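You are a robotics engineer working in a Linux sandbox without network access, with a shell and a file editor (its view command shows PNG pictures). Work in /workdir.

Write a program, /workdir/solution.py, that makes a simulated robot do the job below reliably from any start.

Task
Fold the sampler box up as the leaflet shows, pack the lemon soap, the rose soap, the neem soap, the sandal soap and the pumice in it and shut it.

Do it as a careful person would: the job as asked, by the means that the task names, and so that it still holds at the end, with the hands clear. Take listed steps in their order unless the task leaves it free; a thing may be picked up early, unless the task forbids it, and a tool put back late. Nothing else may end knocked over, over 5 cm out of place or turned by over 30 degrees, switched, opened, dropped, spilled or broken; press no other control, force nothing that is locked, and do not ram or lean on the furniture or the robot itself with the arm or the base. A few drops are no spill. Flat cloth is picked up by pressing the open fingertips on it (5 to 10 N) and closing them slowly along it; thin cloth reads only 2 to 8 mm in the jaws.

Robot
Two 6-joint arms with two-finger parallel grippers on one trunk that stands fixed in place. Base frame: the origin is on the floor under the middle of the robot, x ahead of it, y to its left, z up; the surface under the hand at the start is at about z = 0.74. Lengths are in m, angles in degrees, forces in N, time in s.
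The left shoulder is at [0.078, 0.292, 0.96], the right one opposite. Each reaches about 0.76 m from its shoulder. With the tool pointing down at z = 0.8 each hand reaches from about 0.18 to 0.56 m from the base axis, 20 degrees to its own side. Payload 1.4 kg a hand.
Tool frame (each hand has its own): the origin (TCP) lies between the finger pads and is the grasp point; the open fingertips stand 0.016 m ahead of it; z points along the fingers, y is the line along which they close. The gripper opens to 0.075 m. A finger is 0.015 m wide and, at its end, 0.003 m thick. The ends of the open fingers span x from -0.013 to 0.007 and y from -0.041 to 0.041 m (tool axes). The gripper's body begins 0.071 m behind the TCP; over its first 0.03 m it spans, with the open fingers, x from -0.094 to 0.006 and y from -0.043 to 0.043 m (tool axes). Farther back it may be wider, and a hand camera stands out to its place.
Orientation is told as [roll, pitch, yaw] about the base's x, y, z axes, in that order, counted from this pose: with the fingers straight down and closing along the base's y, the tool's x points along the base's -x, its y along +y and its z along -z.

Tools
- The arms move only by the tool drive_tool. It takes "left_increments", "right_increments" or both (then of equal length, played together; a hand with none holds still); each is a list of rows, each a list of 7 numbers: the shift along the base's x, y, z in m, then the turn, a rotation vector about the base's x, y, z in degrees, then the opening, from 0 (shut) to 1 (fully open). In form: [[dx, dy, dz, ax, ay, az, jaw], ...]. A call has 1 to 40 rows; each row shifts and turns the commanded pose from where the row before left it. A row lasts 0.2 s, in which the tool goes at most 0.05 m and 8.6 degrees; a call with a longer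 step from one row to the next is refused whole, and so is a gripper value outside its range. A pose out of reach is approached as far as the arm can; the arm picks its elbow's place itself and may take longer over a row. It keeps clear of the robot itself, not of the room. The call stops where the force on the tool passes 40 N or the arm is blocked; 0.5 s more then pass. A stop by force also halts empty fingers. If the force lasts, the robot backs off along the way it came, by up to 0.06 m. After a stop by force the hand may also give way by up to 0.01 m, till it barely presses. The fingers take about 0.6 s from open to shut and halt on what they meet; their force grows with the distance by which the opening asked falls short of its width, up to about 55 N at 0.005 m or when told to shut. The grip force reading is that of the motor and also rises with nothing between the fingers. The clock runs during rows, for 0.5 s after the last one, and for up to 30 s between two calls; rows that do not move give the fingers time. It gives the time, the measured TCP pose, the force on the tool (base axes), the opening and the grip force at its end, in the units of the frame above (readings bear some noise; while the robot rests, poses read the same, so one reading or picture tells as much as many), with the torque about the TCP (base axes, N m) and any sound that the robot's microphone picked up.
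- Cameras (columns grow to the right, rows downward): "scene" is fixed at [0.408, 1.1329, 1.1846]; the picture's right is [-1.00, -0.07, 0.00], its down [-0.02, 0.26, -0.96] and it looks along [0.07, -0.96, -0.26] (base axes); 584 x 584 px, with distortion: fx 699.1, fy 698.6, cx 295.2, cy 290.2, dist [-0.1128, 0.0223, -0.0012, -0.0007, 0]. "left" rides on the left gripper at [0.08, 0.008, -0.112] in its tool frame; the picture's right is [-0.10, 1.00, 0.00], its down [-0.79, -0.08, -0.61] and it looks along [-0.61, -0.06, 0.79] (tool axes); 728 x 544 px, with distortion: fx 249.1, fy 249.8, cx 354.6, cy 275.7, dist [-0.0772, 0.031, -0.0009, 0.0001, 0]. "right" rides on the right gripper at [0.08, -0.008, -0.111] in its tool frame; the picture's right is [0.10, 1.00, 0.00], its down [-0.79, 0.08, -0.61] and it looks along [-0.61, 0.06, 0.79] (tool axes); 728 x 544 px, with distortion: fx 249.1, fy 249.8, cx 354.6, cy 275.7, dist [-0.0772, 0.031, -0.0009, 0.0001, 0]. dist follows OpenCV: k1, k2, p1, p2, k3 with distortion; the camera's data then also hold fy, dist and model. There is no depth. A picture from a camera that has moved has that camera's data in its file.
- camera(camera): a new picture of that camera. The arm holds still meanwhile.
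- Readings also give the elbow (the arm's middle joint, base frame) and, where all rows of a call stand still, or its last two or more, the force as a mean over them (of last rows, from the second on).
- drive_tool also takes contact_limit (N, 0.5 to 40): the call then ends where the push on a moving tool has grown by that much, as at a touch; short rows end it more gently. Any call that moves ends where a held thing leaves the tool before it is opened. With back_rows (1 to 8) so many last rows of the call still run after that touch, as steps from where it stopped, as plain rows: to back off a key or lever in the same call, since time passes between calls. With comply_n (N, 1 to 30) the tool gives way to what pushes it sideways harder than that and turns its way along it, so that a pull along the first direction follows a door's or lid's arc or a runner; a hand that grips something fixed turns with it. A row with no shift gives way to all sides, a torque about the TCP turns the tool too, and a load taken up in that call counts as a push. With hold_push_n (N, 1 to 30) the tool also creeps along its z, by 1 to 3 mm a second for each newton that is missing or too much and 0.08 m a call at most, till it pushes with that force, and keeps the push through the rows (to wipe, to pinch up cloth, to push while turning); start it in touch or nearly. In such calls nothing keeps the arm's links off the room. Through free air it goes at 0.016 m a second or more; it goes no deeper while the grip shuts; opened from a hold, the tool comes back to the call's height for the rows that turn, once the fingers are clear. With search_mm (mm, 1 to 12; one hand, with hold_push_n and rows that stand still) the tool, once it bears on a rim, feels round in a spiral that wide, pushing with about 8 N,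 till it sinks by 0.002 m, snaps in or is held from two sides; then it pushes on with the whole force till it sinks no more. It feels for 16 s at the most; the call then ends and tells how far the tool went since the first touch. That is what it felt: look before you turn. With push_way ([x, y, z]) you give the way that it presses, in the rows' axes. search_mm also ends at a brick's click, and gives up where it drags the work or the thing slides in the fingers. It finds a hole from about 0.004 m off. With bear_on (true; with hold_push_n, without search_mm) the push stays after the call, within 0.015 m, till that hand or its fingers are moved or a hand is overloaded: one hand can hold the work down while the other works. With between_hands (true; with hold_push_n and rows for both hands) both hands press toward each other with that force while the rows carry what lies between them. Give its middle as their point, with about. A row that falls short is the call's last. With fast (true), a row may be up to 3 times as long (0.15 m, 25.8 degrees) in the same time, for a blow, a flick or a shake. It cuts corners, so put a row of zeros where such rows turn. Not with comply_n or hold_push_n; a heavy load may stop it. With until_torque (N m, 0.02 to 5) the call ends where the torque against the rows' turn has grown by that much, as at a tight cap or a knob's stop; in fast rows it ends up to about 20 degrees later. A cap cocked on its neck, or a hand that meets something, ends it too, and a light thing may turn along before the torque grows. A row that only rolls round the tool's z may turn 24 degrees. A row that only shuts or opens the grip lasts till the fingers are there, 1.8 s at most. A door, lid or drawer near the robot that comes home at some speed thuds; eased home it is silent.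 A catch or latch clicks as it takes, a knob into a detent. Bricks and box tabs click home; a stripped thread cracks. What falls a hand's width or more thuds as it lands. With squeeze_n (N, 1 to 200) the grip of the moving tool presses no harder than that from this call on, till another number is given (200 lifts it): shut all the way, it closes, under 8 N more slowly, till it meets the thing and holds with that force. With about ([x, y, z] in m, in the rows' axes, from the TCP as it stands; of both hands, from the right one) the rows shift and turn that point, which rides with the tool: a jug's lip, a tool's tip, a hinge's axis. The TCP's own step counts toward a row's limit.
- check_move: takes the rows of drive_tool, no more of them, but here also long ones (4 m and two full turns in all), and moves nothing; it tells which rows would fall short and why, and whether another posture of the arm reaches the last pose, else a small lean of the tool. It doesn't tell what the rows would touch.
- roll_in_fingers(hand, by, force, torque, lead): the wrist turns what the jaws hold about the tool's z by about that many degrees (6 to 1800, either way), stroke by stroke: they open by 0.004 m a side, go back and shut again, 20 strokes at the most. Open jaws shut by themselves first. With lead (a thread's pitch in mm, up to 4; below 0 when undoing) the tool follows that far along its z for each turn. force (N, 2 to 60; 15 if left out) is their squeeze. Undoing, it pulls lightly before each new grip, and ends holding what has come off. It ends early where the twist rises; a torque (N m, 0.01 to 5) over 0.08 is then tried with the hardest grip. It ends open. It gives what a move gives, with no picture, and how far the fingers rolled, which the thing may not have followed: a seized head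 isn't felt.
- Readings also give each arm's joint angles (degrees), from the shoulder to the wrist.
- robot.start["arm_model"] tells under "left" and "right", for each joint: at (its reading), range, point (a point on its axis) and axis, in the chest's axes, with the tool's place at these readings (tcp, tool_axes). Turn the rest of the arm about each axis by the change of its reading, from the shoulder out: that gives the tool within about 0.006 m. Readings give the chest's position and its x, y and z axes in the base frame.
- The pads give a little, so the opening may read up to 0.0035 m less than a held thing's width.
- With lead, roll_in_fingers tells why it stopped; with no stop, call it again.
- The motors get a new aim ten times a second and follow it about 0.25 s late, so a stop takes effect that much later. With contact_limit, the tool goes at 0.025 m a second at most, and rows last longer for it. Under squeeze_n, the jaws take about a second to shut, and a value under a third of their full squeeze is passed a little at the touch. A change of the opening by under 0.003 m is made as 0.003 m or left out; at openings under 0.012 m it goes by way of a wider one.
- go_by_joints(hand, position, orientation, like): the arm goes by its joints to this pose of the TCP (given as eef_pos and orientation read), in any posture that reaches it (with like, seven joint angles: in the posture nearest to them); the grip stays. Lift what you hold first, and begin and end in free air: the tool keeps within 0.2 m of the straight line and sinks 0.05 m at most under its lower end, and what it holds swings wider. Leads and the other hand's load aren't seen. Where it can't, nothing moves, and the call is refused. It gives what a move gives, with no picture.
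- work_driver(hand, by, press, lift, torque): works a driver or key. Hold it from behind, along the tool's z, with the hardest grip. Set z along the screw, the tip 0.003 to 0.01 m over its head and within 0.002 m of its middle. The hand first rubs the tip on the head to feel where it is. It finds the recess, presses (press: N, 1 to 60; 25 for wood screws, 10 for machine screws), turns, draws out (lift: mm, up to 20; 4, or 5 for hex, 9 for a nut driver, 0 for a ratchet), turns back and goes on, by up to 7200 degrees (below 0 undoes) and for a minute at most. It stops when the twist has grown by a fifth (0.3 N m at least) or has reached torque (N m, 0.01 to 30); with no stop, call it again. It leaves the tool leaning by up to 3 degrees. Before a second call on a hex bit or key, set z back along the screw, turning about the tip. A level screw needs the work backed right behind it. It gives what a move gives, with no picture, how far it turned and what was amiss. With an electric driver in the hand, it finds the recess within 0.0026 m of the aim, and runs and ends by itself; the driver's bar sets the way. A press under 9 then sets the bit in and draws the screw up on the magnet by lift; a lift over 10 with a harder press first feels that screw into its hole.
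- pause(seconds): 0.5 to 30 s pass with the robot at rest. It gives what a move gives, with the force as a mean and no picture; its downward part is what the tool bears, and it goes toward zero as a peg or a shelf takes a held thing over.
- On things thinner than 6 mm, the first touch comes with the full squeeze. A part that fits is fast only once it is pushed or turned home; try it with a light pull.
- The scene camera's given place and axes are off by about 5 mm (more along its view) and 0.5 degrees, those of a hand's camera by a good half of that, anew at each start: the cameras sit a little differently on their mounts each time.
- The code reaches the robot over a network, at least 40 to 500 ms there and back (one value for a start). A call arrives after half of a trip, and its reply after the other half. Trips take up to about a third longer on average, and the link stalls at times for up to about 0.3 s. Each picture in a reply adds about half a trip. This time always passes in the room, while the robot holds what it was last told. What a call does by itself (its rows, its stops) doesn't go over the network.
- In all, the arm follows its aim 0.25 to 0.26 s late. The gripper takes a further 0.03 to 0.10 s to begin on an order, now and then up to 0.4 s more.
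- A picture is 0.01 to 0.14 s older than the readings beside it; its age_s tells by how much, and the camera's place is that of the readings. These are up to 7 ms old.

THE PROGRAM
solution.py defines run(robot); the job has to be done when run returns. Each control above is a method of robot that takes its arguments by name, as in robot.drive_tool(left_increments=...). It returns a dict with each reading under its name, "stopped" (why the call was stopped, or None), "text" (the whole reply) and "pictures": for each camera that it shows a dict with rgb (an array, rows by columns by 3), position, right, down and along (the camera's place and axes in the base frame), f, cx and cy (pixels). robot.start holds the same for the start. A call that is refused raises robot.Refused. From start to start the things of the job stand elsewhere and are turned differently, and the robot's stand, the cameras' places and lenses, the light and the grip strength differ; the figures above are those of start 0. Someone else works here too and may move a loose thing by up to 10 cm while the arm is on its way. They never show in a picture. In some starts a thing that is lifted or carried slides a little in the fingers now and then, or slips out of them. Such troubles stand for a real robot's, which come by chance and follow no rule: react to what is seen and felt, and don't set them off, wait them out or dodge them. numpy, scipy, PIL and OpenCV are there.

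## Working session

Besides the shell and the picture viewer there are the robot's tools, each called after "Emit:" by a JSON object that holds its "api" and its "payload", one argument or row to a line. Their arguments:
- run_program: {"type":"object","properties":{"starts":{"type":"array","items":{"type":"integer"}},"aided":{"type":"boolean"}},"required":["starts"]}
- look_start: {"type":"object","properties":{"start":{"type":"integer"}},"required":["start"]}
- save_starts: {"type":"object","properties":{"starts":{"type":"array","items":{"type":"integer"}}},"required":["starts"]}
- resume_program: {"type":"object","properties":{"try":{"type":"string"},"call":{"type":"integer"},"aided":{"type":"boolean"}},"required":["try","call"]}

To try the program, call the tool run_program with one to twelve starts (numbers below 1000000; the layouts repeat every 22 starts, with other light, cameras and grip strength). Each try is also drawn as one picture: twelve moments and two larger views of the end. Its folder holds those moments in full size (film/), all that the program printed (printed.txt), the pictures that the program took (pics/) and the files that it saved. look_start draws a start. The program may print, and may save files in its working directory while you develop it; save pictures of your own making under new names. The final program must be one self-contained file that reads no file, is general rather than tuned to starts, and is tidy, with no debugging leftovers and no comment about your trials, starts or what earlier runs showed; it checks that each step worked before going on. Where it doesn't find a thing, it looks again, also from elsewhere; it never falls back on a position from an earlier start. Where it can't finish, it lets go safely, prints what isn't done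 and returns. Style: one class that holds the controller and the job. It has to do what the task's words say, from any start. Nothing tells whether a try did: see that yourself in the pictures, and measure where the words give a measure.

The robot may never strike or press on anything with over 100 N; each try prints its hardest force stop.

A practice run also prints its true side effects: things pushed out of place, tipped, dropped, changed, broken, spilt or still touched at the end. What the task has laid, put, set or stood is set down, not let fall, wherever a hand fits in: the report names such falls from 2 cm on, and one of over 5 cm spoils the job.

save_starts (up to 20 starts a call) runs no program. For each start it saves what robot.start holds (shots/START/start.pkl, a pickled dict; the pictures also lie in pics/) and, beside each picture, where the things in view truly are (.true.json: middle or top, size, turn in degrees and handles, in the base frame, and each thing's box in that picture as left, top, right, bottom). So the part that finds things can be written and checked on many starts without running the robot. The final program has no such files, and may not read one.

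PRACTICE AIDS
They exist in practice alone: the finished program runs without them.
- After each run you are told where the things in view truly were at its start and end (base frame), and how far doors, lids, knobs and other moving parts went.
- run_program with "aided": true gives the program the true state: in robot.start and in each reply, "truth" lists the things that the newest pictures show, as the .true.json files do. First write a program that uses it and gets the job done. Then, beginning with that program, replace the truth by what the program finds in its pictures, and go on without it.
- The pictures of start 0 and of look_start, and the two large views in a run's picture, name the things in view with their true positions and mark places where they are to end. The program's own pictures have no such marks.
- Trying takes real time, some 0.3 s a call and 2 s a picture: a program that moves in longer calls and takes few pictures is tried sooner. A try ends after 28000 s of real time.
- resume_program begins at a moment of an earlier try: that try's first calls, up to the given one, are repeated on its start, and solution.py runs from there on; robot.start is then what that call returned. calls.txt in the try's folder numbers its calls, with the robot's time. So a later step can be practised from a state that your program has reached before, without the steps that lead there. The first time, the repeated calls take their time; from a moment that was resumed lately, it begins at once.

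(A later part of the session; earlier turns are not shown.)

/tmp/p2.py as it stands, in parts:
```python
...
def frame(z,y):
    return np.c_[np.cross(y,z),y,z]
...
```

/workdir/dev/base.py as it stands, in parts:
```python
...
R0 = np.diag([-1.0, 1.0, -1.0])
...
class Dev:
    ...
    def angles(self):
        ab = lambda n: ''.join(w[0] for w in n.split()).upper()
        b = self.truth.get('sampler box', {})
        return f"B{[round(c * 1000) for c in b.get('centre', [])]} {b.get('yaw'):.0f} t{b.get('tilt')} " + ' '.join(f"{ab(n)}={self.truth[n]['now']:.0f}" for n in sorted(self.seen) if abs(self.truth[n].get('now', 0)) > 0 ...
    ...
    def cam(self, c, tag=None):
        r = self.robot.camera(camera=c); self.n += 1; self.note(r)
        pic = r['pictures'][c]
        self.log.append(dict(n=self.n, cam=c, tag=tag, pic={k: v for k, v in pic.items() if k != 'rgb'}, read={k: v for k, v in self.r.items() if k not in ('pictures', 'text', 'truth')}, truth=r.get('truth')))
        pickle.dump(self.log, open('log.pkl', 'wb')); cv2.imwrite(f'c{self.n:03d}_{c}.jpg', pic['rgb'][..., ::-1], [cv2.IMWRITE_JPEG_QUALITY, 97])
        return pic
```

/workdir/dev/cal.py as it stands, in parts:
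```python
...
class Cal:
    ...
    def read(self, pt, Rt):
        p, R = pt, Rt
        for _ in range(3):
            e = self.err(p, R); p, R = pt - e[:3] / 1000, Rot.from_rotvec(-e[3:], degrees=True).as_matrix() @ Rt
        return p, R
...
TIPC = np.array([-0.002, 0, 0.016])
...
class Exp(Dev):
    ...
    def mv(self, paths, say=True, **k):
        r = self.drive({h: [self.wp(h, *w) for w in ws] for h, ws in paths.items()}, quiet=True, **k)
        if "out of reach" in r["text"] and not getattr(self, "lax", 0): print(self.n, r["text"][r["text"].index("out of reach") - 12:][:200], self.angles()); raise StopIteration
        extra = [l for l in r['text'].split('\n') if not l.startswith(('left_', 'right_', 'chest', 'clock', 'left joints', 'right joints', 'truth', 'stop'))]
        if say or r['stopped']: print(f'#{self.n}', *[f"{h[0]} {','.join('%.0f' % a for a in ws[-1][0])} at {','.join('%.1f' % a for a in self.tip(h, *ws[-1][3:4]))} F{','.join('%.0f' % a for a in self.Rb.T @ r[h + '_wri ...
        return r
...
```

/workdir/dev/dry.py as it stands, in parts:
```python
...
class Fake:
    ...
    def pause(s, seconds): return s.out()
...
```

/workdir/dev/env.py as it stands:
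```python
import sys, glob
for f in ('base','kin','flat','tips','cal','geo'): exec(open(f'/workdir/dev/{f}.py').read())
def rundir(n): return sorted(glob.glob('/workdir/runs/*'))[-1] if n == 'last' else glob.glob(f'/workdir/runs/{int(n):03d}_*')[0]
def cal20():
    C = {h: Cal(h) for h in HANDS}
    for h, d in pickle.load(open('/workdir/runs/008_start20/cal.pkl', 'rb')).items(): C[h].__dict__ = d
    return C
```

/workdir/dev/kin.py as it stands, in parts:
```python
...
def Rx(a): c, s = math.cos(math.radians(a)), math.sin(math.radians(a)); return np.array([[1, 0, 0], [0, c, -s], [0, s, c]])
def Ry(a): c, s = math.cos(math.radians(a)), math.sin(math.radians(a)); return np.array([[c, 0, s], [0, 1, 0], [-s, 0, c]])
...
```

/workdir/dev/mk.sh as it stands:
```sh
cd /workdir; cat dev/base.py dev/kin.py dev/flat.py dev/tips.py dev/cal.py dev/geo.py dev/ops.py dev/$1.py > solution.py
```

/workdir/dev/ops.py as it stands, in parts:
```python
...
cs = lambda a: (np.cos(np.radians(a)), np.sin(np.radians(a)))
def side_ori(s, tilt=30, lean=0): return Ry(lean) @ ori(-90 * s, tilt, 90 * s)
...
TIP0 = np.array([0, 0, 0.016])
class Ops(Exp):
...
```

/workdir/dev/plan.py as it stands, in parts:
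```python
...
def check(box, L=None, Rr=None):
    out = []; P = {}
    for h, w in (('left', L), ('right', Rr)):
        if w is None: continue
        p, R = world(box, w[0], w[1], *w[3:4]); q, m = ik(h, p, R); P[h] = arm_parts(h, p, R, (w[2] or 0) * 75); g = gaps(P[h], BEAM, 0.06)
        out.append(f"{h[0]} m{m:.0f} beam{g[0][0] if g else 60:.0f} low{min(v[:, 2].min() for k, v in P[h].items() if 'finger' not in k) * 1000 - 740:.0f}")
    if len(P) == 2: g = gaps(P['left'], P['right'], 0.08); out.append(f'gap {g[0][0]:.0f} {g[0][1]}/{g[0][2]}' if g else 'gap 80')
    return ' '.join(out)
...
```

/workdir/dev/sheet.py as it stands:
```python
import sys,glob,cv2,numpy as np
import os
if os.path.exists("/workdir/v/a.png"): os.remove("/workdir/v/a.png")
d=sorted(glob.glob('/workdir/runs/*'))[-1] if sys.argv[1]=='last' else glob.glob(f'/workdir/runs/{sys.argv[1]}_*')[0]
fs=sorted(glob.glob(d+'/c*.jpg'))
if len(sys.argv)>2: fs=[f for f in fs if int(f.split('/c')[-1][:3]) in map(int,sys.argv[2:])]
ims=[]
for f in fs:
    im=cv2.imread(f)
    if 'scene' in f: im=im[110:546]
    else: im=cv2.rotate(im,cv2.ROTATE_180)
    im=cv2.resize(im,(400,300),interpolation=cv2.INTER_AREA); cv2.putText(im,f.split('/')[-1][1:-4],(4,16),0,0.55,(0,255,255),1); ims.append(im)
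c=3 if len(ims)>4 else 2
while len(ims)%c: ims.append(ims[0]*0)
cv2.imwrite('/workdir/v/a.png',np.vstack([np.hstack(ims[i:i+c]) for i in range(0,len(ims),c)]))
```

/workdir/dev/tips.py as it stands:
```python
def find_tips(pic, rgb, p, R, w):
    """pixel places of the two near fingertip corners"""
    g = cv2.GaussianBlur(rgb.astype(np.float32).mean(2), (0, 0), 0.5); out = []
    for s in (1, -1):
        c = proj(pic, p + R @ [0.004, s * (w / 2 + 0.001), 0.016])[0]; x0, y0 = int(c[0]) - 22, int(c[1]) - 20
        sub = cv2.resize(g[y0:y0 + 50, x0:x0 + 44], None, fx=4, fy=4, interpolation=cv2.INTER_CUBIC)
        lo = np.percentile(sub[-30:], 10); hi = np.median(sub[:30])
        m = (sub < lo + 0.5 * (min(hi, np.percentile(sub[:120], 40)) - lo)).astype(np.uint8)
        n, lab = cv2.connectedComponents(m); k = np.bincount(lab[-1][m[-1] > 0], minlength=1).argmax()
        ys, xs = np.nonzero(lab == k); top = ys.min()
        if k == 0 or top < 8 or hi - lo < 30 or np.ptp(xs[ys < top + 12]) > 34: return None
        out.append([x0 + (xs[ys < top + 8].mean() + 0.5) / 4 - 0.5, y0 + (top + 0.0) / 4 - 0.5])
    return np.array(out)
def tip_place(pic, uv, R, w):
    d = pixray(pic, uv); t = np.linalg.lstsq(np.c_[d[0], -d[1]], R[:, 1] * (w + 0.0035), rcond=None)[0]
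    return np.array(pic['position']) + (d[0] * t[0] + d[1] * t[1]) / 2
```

Emit:
{"api": "resume_program", "payload": {
  "try": "054_start20",
  "call": 198,
  "aided": true
}}

```text
start 20: the program ran to its end; ended at 430 s after 16 calls; force stops 0; side effects: sampler lid is still touched; sampler front is still touched; picture: runs/055_start20/film.png
truly, at the start (base frame, m): sampler box middle [0.349, -0.086, 0.741], turned -91.0 degrees; lemon soap middle [0.315, 0.197, 0.749], turned 10.0 degrees; sampler box inside top [0.35, -0.086, 0.743], turned -91.0 degrees; rose soap middle [0.394, -0.285, 0.749], turned 177.0 degrees; neem soap middle [0.589, 0.128, 0.749], turned 51.0 degrees; sandal soap middle [0.283, -0.295, 0.749], turned -59.0 degrees; pumice middle [0.36, 0.101, 0.749], turned -167.0 degrees; sampler box right side middle [0.347, -0.192, 0.741], turned to -0.0 degrees (shut 90.0, open 0.0); sampler box left front ear middle [0.26, 0.022, 0.741], turned to -0.0 degrees (shut 90.0, open 0.0); sampler box left side middle [0.35, 0.021, 0.741], turned to -0.0 degrees (shut 90.0, open 0.0); sampler box right front ear middle [0.257, -0.19, 0.741], turned to -0.0 degrees (shut 90.0, open 0.0); sampler box right back ear middle [0.436, -0.193, 0.741], turned to 0.0 degrees (shut 90.0, open 0.0); sampler box front wall middle [0.259, -0.084, 0.741], turned to -0.0 degrees (shut 90.0, open 0.0); sampler box back wall middle [0.438, -0.087, 0.741], turned to -0.0 degrees (shut 90.0, open 0.0); sampler box wall top middle [0.232, -0.084, 0.741], turned to -0.0 degrees (shut 90.0, open 0.0); sampler box inner wall middle [0.204, -0.083, 0.741], turned to 0.0 degrees (shut 90.0, open 0.0)
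truly, at the end (base frame, m): sampler box middle [0.326, -0.113, 0.741], turned -82.0 degrees; lemon soap middle [0.315, 0.197, 0.749], turned 10.0 degrees; sampler box inside top [0.328, -0.113, 0.743], turned -82.0 degrees; rose soap middle [0.394, -0.285, 0.749], turned 177.0 degrees; neem soap middle [0.589, 0.128, 0.749], turned 51.0 degrees; sandal soap middle [0.283, -0.295, 0.749], turned -59.0 degrees; pumice middle [0.36, 0.101, 0.749], turned -167.0 degrees; sampler box left back ear middle [0.379, -0.051, 0.766], turned to 90.0 degrees (shut 90.0, open 0.0); sampler box lid middle [0.354, -0.109, 0.838], turned to 36.4 degrees (shut 90.0, open 0.0); sampler box back wall middle [0.39, -0.104, 0.766], turned to 90.5 degrees (shut 90.0, open 0.0); sampler box left lid wing middle [0.328, -0.039, 0.83], turned to 103.4 degrees (shut 90.0, open 0.0); sampler box left side middle [0.314, -0.033, 0.766], turned to 90.5 degrees (shut 90.0, open 0.0); sampler box wall top middle [0.266, -0.122, 0.791], turned to 80.6 degrees (shut 90.0, open 0.0); sampler box front wall middle [0.262, -0.122, 0.766], turned to 90.4 degrees (shut 90.0, open 0.0); sampler box inner wall middle [0.269, -0.121, 0.767], turned to 98.4 degrees (shut 90.0, open 0.0); sampler box right back ear middle [0.394, -0.157, 0.766], turned to 90.0 degrees (shut 90.0, open 0.0)
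truly, parts that move: sampler box right side turns from 90 (shut) to 0 (open) degrees: -0 at the start, -0 to 90.2 on the way, 90.2 at the end; sampler box left front ear turns from 90 (shut) to 0 (open) degrees: -0 at the start, -0 to -0 on the way, -0 at the end; sampler box left side turns from 90 (shut) to 0 (open) degrees: -0 at the start, -0 to 90.5 on the way, 90.5 at the end; sampler box right front ear turns from 90 (shut) to 0 (open) degrees: -0 at the start, -0 to 89.6 on the way, 89.6 at the end; sampler box right back ear turns from 90 (shut) to 0 (open) degrees: 0 at the start, 0 to 90.1 on the way, 90 at the end; sampler box front wall turns from 90 (shut) to 0 (open) degrees: -0 at the start, -0 to 90.4 on the way, 90.4 at the end; sampler box back wall turns from 90 (shut) to 0 (open) degrees: -0 at the start, -0 to 90.5 on the way, 90.5 at the end; sampler box wall top turns from 90 (shut) to 0 (open) degrees: -0 at the start, -0 to 80.6 on the way, 80.6 at the end
```

```bash
cd /workdir; cat $(ls -d runs/* | tail -1)/log.txt; python3 dev/sheet.py last
```

```text
#200 l 0,10,90 at 2.2,10.0,90.3 F1,-1,-1   B[333, -110, 741] -80 t0 BW=29
#204 l -72,70,38 at -72.1,70.9,38.1 F0,1,0   B[333, -110, 741] -80 t0 BW=29 LLW=104 RLW=103
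#206 r 223,0,80 at 222.5,0.9,79.4 F-2,-1,-0   B[333, -110, 741] -80 t0 BW=29 LLW=104 L=20 LF=58 RLW=103
#207 r 130,20,77 at 137.5,20.9,78.1 F3,-1,4   B[328, -112, 743] -80 t1 BW=40 LLW=103 L=39 LF=58 RLW=103
#208 r 80,30,70 at 83.7,29.9,70.7 F3,2,1 l -72,70,38 at -72.4,70.2,38.4 F-1,0,-1   B[328, -112, 741] -81 t0 BW=59 LLW=103 L=37 LF=58
#209 r 55,30,71 at 58.9,31.4,69.1 F2,-0,0   B[328, -113, 741] -81 t0 BW=82 LLW=103 L=37 LF=58
#211 r 50,30,68 at 49.6,31.0,67.1 F2,-0,2   B[328, -113, 741] -81 t0 BW=90 LLW=103 L=36 LF=58
[]
#212 r 48,30,67 at 50.9,32.5,64.7 F4,1,2   B[327, -113, 741] -81 t0 BW=90 LLW=103 L=36 LF=58
[]
#213 r 46,30,65 at 51.4,33.2,61.4 F4,-0,3   B[326, -113, 741] -82 t0 BW=90 LLW=103 L=36 LF=58
[]
```

```bash
cd /workdir; cat > dev/e30.py <<'E'
def run(robot):
    D = Ops(robot, (55, 211)); D.terse = 1; D.frame(); D.lax = 1; off = np.array([0.004, 0, 0.016])
    def W(l, f=0, r=32, ft=0, b=90):
        c, n = cs(b + l); nn = np.array([-n, 0, c]); p = np.array([64.5 + 49.2 * cs(b)[0] + r * c, 15, 1.5 + 49.2 * cs(b)[1] + r * n]) - 1.5 * nn
        return (p, R0, 0.9, off, list(f * nn + ft * np.array([c, 0, n])))
    for l in (36, 42, 50, 57): D.mv({'right': [W(l, 4, ft=1)]}, step=0.003)
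    def F(l, g, f=0, r=30, gap=0, pitch=-12):
        a = 90 + l; c, n = cs(a + g); nn = np.array([-n, 0, c]); p = np.array([64.5 + 119.2 * cs(a)[0] + r * c, 45, 50.7 + 119.2 * cs(a)[1] + r * n]) - (3.5 + gap) * nn
        return (p, side_ori(1, 55, pitch), 0, TIP0, list(f * nn))
    a = F(57, 58, gap=14); D.mv({'left': [([-80, 85, 45], side_ori(1, 55, 0), 0, TIP0), ([-80, 100, 110], side_ori(1, 55, -12), 0, TIP0), (a[0] + [0, 40, 0],) + a[1:], a]}); D.cam('right')
    for l, g, f, fa in ((58, 65, 1.5, 4), (59, 78, 3, 5), (61, 90, 4, 6), (65, 101, 5, 7), (72, 101, 5, 7), (75, 99, 4, 7)):
        D.mv({'left': [F(l, g, f, 30 if l < 70 else 26)], 'right': [W(l, fa, ft=f * 0.8)]}, step=0.003)
    D.cam('scene'); a = F(75, 99, gap=15, r=26); D.mv({'left': [a], 'right': [W(76, 6, ft=2)]}, step=0.004)
    for l in (82, 88, 91): D.mv({'right': [W(l, 9, ft=1.5)]}, step=0.003)
    D.mv({'left': [([-60, 150, 110], side_ori(1, 45, 5), 0, TIP0)]}); D.cam('right')
    for l, f in ((90, 4), (88, 0), (80, 0), (60, 0)): D.mv({'right': [W(l, f)]}, step=0.002)
    D.pause(20); D.cam('scene'); D.terse = 0; print(D.angles())
E
sh dev/mk.sh e30; python3 dev/dry.py 55 211 | cut -c1-150 | head
```

```text
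reach ok
```

Emit:
{"api": "resume_program", "payload": {
  "try": "055_start20",
  "call": 211,
  "aided": true
}}

```text
start 20: the program ran to its end; ended at 477 s after 25 calls; force stops 0; side effects: sampler lid is still touched; picture: runs/056_start20/film.png
truly, at the start (base frame, m): sampler box middle [0.349, -0.086, 0.741], turned -91.0 degrees; lemon soap middle [0.315, 0.197, 0.749], turned 10.0 degrees; sampler box inside top [0.35, -0.086, 0.743], turned -91.0 degrees; rose soap middle [0.394, -0.285, 0.749], turned 177.0 degrees; neem soap middle [0.589, 0.128, 0.749], turned 51.0 degrees; sandal soap middle [0.283, -0.295, 0.749], turned -59.0 degrees; pumice middle [0.36, 0.101, 0.749], turned -167.0 degrees; sampler box right side middle [0.347, -0.192, 0.741], turned to -0.0 degrees (shut 90.0, open 0.0); sampler box left front ear middle [0.26, 0.022, 0.741], turned to -0.0 degrees (shut 90.0, open 0.0); sampler box left side middle [0.35, 0.021, 0.741], turned to -0.0 degrees (shut 90.0, open 0.0); sampler box right front ear middle [0.257, -0.19, 0.741], turned to -0.0 degrees (shut 90.0, open 0.0); sampler box right back ear middle [0.436, -0.193, 0.741], turned to 0.0 degrees (shut 90.0, open 0.0); sampler box front wall middle [0.259, -0.084, 0.741], turned to -0.0 degrees (shut 90.0, open 0.0); sampler box back wall middle [0.438, -0.087, 0.741], turned to -0.0 degrees (shut 90.0, open 0.0); sampler box wall top middle [0.232, -0.084, 0.741], turned to -0.0 degrees (shut 90.0, open 0.0); sampler box inner wall middle [0.204, -0.083, 0.741], turned to 0.0 degrees (shut 90.0, open 0.0)
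truly, at the end (base frame, m): sampler box middle [0.35, -0.109, 0.741], turned -86.0 degrees; lemon soap middle [0.315, 0.197, 0.749], turned 10.0 degrees; sampler box inside top [0.351, -0.109, 0.743], turned -86.0 degrees; rose soap middle [0.394, -0.285, 0.749], turned 177.0 degrees; neem soap middle [0.589, 0.128, 0.749], turned 51.0 degrees; sandal soap middle [0.283, -0.295, 0.749], turned -59.0 degrees; pumice middle [0.36, 0.101, 0.749], turned -167.0 degrees; sampler box lid middle [0.36, -0.109, 0.805], turned to 79.6 degrees (shut 90.0, open 0.0); sampler box left lid wing middle [0.348, -0.036, 0.789], turned to 103.4 degrees (shut 90.0, open 0.0); sampler box back wall middle [0.416, -0.105, 0.766], turned to 86.1 degrees (shut 90.0, open 0.0); sampler box left back ear middle [0.407, -0.052, 0.766], turned to 89.4 degrees (shut 90.0, open 0.0); sampler box lid flap middle [0.284, -0.114, 0.811], turned to 38.8 degrees (shut 90.0, open 0.0); sampler box left side middle [0.344, -0.028, 0.766], turned to 90.5 degrees (shut 90.0, open 0.0); sampler box wall top middle [0.288, -0.113, 0.791], turned to 80.6 degrees (shut 90.0, open 0.0); sampler box inner wall middle [0.292, -0.113, 0.767], turned to 98.4 degrees (shut 90.0, open 0.0); sampler box right lid wing middle [0.357, -0.182, 0.789], turned to 103.4 degrees (shut 90.0, open 0.0)
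truly, parts that move: sampler box right side turns from 90 (shut) to 0 (open) degrees: -0 at the start, -0 to 90.2 on the way, 90.2 at the end; sampler box left front ear turns from 90 (shut) to 0 (open) degrees: -0 at the start, -0 to 89.6 on the way, 89.6 at the end; sampler box left side turns from 90 (shut) to 0 (open) degrees: -0 at the start, -0 to 90.5 on the way, 90.5 at the end; sampler box right front ear turns from 90 (shut) to 0 (open) degrees: -0 at the start, -0 to 89.6 on the way, 89.6 at the end; sampler box right back ear turns from 90 (shut) to 0 (open) degrees: 0 at the start, 0 to 90.1 on the way, 90 at the end; sampler box front wall turns from 90 (shut) to 0 (open) degrees: -0 at the start, -0 to 89.5 on the way, 89.5 at the end; sampler box back wall turns from 90 (shut) to 0 (open) degrees: -0 at the start, -0 to 90.5 on the way, 86.1 at the end; sampler box wall top turns from 90 (shut) to 0 (open) degrees: -0 at the start, -0 to 80.6 on the way, 80.6 at the end
```

```bash
cd /workdir; cat $(ls -d runs/* | tail -1)/log.txt; python3 dev/sheet.py last
```

```text
#212 r 47,15,77 at 43.3,16.7,76.4 F5,0,2   B[327, -113, 742] -82 t0 BW=90 LLW=103 L=43
#213 r 44,15,75 at 40.7,16.9,74.7 F2,1,1   B[327, -113, 741] -82 t0 BW=90 LLW=103 L=47
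#214 r 41,15,72 at 38.1,17.6,71.4 F3,0,2   B[327, -113, 741] -82 t0 BW=90 LLW=103 L=54
#215 r 38,15,69 at 36.2,17.5,68.6 F1,-1,3   B[327, -113, 741] -82 t0 BW=90 LLW=103 L=60
#216 l -70,45,119 at -70.5,43.6,119.0 F1,-0,0   B[325, -113, 741] -82 t0 BW=90 LLW=103 L=59 LF=58 RLW=103
#218 l -64,45,100 at -62.6,46.1,99.3 F-1,0,1 r 38,15,69 at 32.4,16.6,68.2 F-0,-1,0   B[324, -114, 741] -82 t0 BW=90 LLW=103 L=62 LF=63
#219 l -61,45,93 at -57.5,48.6,89.7 F-1,0,1 r 38,15,68 at 27.3,15.4,67.8 F3,2,1   B[327, -114, 741] -83 t0 BW=90 LLW=103 L=69 LF=62
#220 l -57,45,84 at -50.6,48.4,82.1 F-0,0,1 r 37,15,68 at 22.8,14.5,67.6 F2,0,1   B[333, -114, 741] -84 t0 BW=90 LLW=103 L=74 LF=61
#221 l -54,45,73 at -43.2,47.4,72.4 F-0,0,2 r 36,15,66 at 20.0,14.0,65.3 F3,1,0   B[340, -114, 741] -86 t0 BW=90 LLW=103 L=79 LF=60
#222 l -56,45,62 at -43.5,45.6,64.6 F-1,1,1 r 35,15,62 at 19.3,14.7,61.1 F2,1,2   B[343, -114, 741] -86 t0 BW=90 LLW=103 L=82 LF=53
#223 l -57,45,56 at -46.4,43.5,60.2 F-1,1,1 r 34,15,60 at 19.9,14.9,60.2 F2,-1,1   B[343, -114, 741] -85 t0 BW=90 LLW=103 L=83 LF=50
#225 l -72,45,58 at -70.7,46.7,56.6 F-1,0,-1 r 34,15,60 at 21.4,14.9,59.6 F-2,-2,2   B[344, -113, 741] -86 t0 BW=90 LLW=103 L=83 LF=48
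#226 r 33,15,57 at 21.1,14.6,56.4 F1,-1,7   B[344, -113, 741] -86 t0 BW=90 LLW=103 L=85 LF=34
#227 r 33,15,53 at 20.9,15.3,55.9 F-0,-0,9   B[344, -113, 741] -86 t0 BW=90 LLW=103 L=86 LF=30
#228 r 32,15,52 at 20.9,15.4,54.9 F0,-2,13   B[344, -113, 741] -86 t0 BW=90 LLW=103 L=86 LF=23
#229 l -60,150,110 at -59.8,151.0,110.2 F-1,-1,-1   B[344, -113, 741] -86 t0 BW=90 LLW=103 L=87 LF=20
#231 r 32,15,52 at 22.6,15.5,55.4 F1,-1,8   B[344, -113, 741] -86 t0 BW=90 LLW=103 L=87 LF=23
#232 r 33,15,53 at 24.5,16.5,56.8 F1,1,4   B[346, -112, 741] -86 t0 BW=90 LLW=103 L=86 LF=30
#233 r 33,15,58 at 27.2,16.3,58.4 F-1,-0,2   B[347, -111, 741] -86 t0 BW=88 LLW=103 L=87 LF=37
#234 r 38,15,68 at 35.3,17.0,67.9 F-1,-0,1   B[349, -109, 741] -86 t0 BW=86 LLW=103 L=80 LF=39 RLW=103
#235 pause 20 B[350, -109, 741] -86 t0 BW=86 LLW=103 L=80 LF=39 RLW=103
B[350, -109, 741] -86 t0 BW=86 IW=98 LBE=89 LLW=103 LS=90 L=80 LF=39 RLW=103 WT=81
```

```bash
cd /workdir
cat > /tmp/t.py <<'E'
exec(open('/workdir/dev/plan.py').read())
def H(s,t,v=50,tilt=40):
    T=Ry(-t); c0=np.array([-66,0,0.]); return (c0+T@(np.array([-61.2,s*v,28])-c0),T@side_ori(s,tilt),0,TIPC)
def lidpose(t,b,l):
    return np.array([-66,0,0.])+Ry(-t)@[130.5,0,1.5]+49.2*np.array([cs(t+b)[0],0,cs(t+b)[1]]),Ry(-(t+b+l))
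def Wg(s,t,b,l,g=0,al=50,dp=0,w=0):
    o,L=lidpose(t,b,l); T=Rx(s*g); return (o+L@(np.array([62,s*77,0])+T@[0,s*12,0]),L@Ry(-dp)@T@Ry(90)@side_ori(s,al),w/75,TIPC)
for box in [(x,y,0) for y in (0,-0.08,-0.14) for x in (0.33,0.36,0.39)]:
    print(box,'tip45',check(box,Wg(1,45,0,0,0,55,20,70),H(-1,45)),'\n      tip55',check(box,Wg(1,55,0,0,0,55,10,60),H(-1,55)),'\n      90/45',check(box,Wg(1,0,90,45,0,55),H(-1,0)))
E
python3 /tmp/t.py
```

```text
(0.33, 0, 0) tip45 l m12 beam60 low149 r m3 beam0 low28 gap 80 
      tip55 l m14 beam60 low176 r m-19 beam0 low15 gap 80 
      90/45 l m10 beam60 low70 r m31 beam60 low52 gap 80
(0.36, 0, 0) tip45 l m4 beam60 low149 r m6 beam0 low28 gap 80 
      tip55 l m7 beam60 low176 r m-17 beam0 low15 gap 80 
      90/45 l m16 beam60 low70 r m37 beam60 low52 gap 80
(0.39, 0, 0) tip45 l m-15 beam60 low149 r m10 beam2 low28 gap 80 
      tip55 l m-2 beam60 low176 r m-12 beam0 low15 gap 80 
      90/45 l m23 beam60 low70 r m44 beam60 low52 gap 80
(0.33, -0.08, 0) tip45 l m28 beam60 low149 r m-46 beam0 low28 gap 80 
      tip55 l m30 beam60 low176 r m-71 beam0 low15 gap 80 
      90/45 l m19 beam60 low70 r m24 beam60 low52 gap 80
(0.36, -0.08, 0) tip45 l m18 beam60 low149 r m-25 beam0 low28 gap 80 
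      tip55 l m23 beam60 low176 r m-58 beam0 low15 gap 80 
      90/45 l m25 beam60 low70 r m31 beam60 low52 gap 80
(0.39, -0.08, 0) tip45 l m-19 beam60 low149 r m-8 beam5 low28 gap 80 
      tip55 l m13 beam60 low176 r m-42 beam0 low15 gap 80 
      90/45 l m31 beam60 low70 r m39 beam60 low52 gap 80
(0.33, -0.14, 0) tip45 l m31 beam60 low149 r m-150 beam0 low28 gap 80 
      tip55 l m32 beam60 low176 r m-140 beam0 low-6 gap 80 
      90/45 l m29 beam60 low70 r m24 beam60 low52 gap 80
(0.36, -0.14, 0) tip45 l m15 beam60 low149 r m-42 beam0 low28 gap 80 
      tip55 l m30 beam60 low176 r m-162 beam0 low15 gap 80 
      90/45 l m34 beam60 low70 r m31 beam60 low52 gap 80
(0.39, -0.14, 0) tip45 l m-40 beam60 low149 r m-10 beam10 low28 gap 80 
      tip55 l m9 beam60 low176 r m-56 beam0 low15 gap 80 
      90/45 l m38 beam60 low70 r m35 beam60 low52 gap 80
```

```bash
cd /workdir; ls; ls dev; wc -l dev/*.py; cat dev/mk.sh
```

```text
dev
pics
runs
shots
solution.py
start0
v
base.py
box.py
cal.py
calfit.py
calmodel.py
dry.py
e1.py
e10.py
e11.py
e12.py
e13.py
e14.py
e15.py
e16.py
e17.py
e18.py
e19.py
e2.py
e20.py
e21.py
e22.py
e23.py
e24.py
e25.py
e26.py
e27.py
e28.py
e29.py
e3.py
e30.py
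e4.py
e5.py
e6.py
e7.py
e8.py
e9.py
env.py
flat.py
gaps.py
geo.py
kin.py
mk.sh
ops.py
plan.py
sheet.py
stiff.py
tips.py
   68 dev/base.py
   25 dev/box.py
   87 dev/cal.py
   19 dev/calfit.py
   40 dev/calmodel.py
   23 dev/dry.py
   20 dev/e1.py
    8 dev/e10.py
   15 dev/e11.py
    7 dev/e12.py
   20 dev/e13.py
    8 dev/e14.py
   11 dev/e15.py
    9 dev/e16.py
    3 dev/e17.py
    9 dev/e18.py
    8 dev/e19.py
   11 dev/e2.py
    5 dev/e20.py
    8 dev/e21.py
   13 dev/e22.py
    4 dev/e23.py
    3 dev/e24.py
    4 dev/e25.py
   18 dev/e26.py
    7 dev/e27.py
   13 dev/e28.py
    4 dev/e29.py
   26 dev/e3.py
   17 dev/e30.py
   14 dev/e4.py
   20 dev/e5.py
   22 dev/e6.py
   20 dev/e7.py
    9 dev/e8.py
   23 dev/e9.py
    7 dev/env.py
   42 dev/flat.py
    8 dev/gaps.py
   36 dev/geo.py
   36 dev/kin.py
  206 dev/ops.py
   17 dev/plan.py
   15 dev/sheet.py
   19 dev/stiff.py
   16 dev/tips.py
 1023 total
cd /workdir; cat dev/base.py dev/kin.py dev/flat.py dev/tips.py dev/cal.py dev/geo.py dev/ops.py dev/$1.py > solution.py
```

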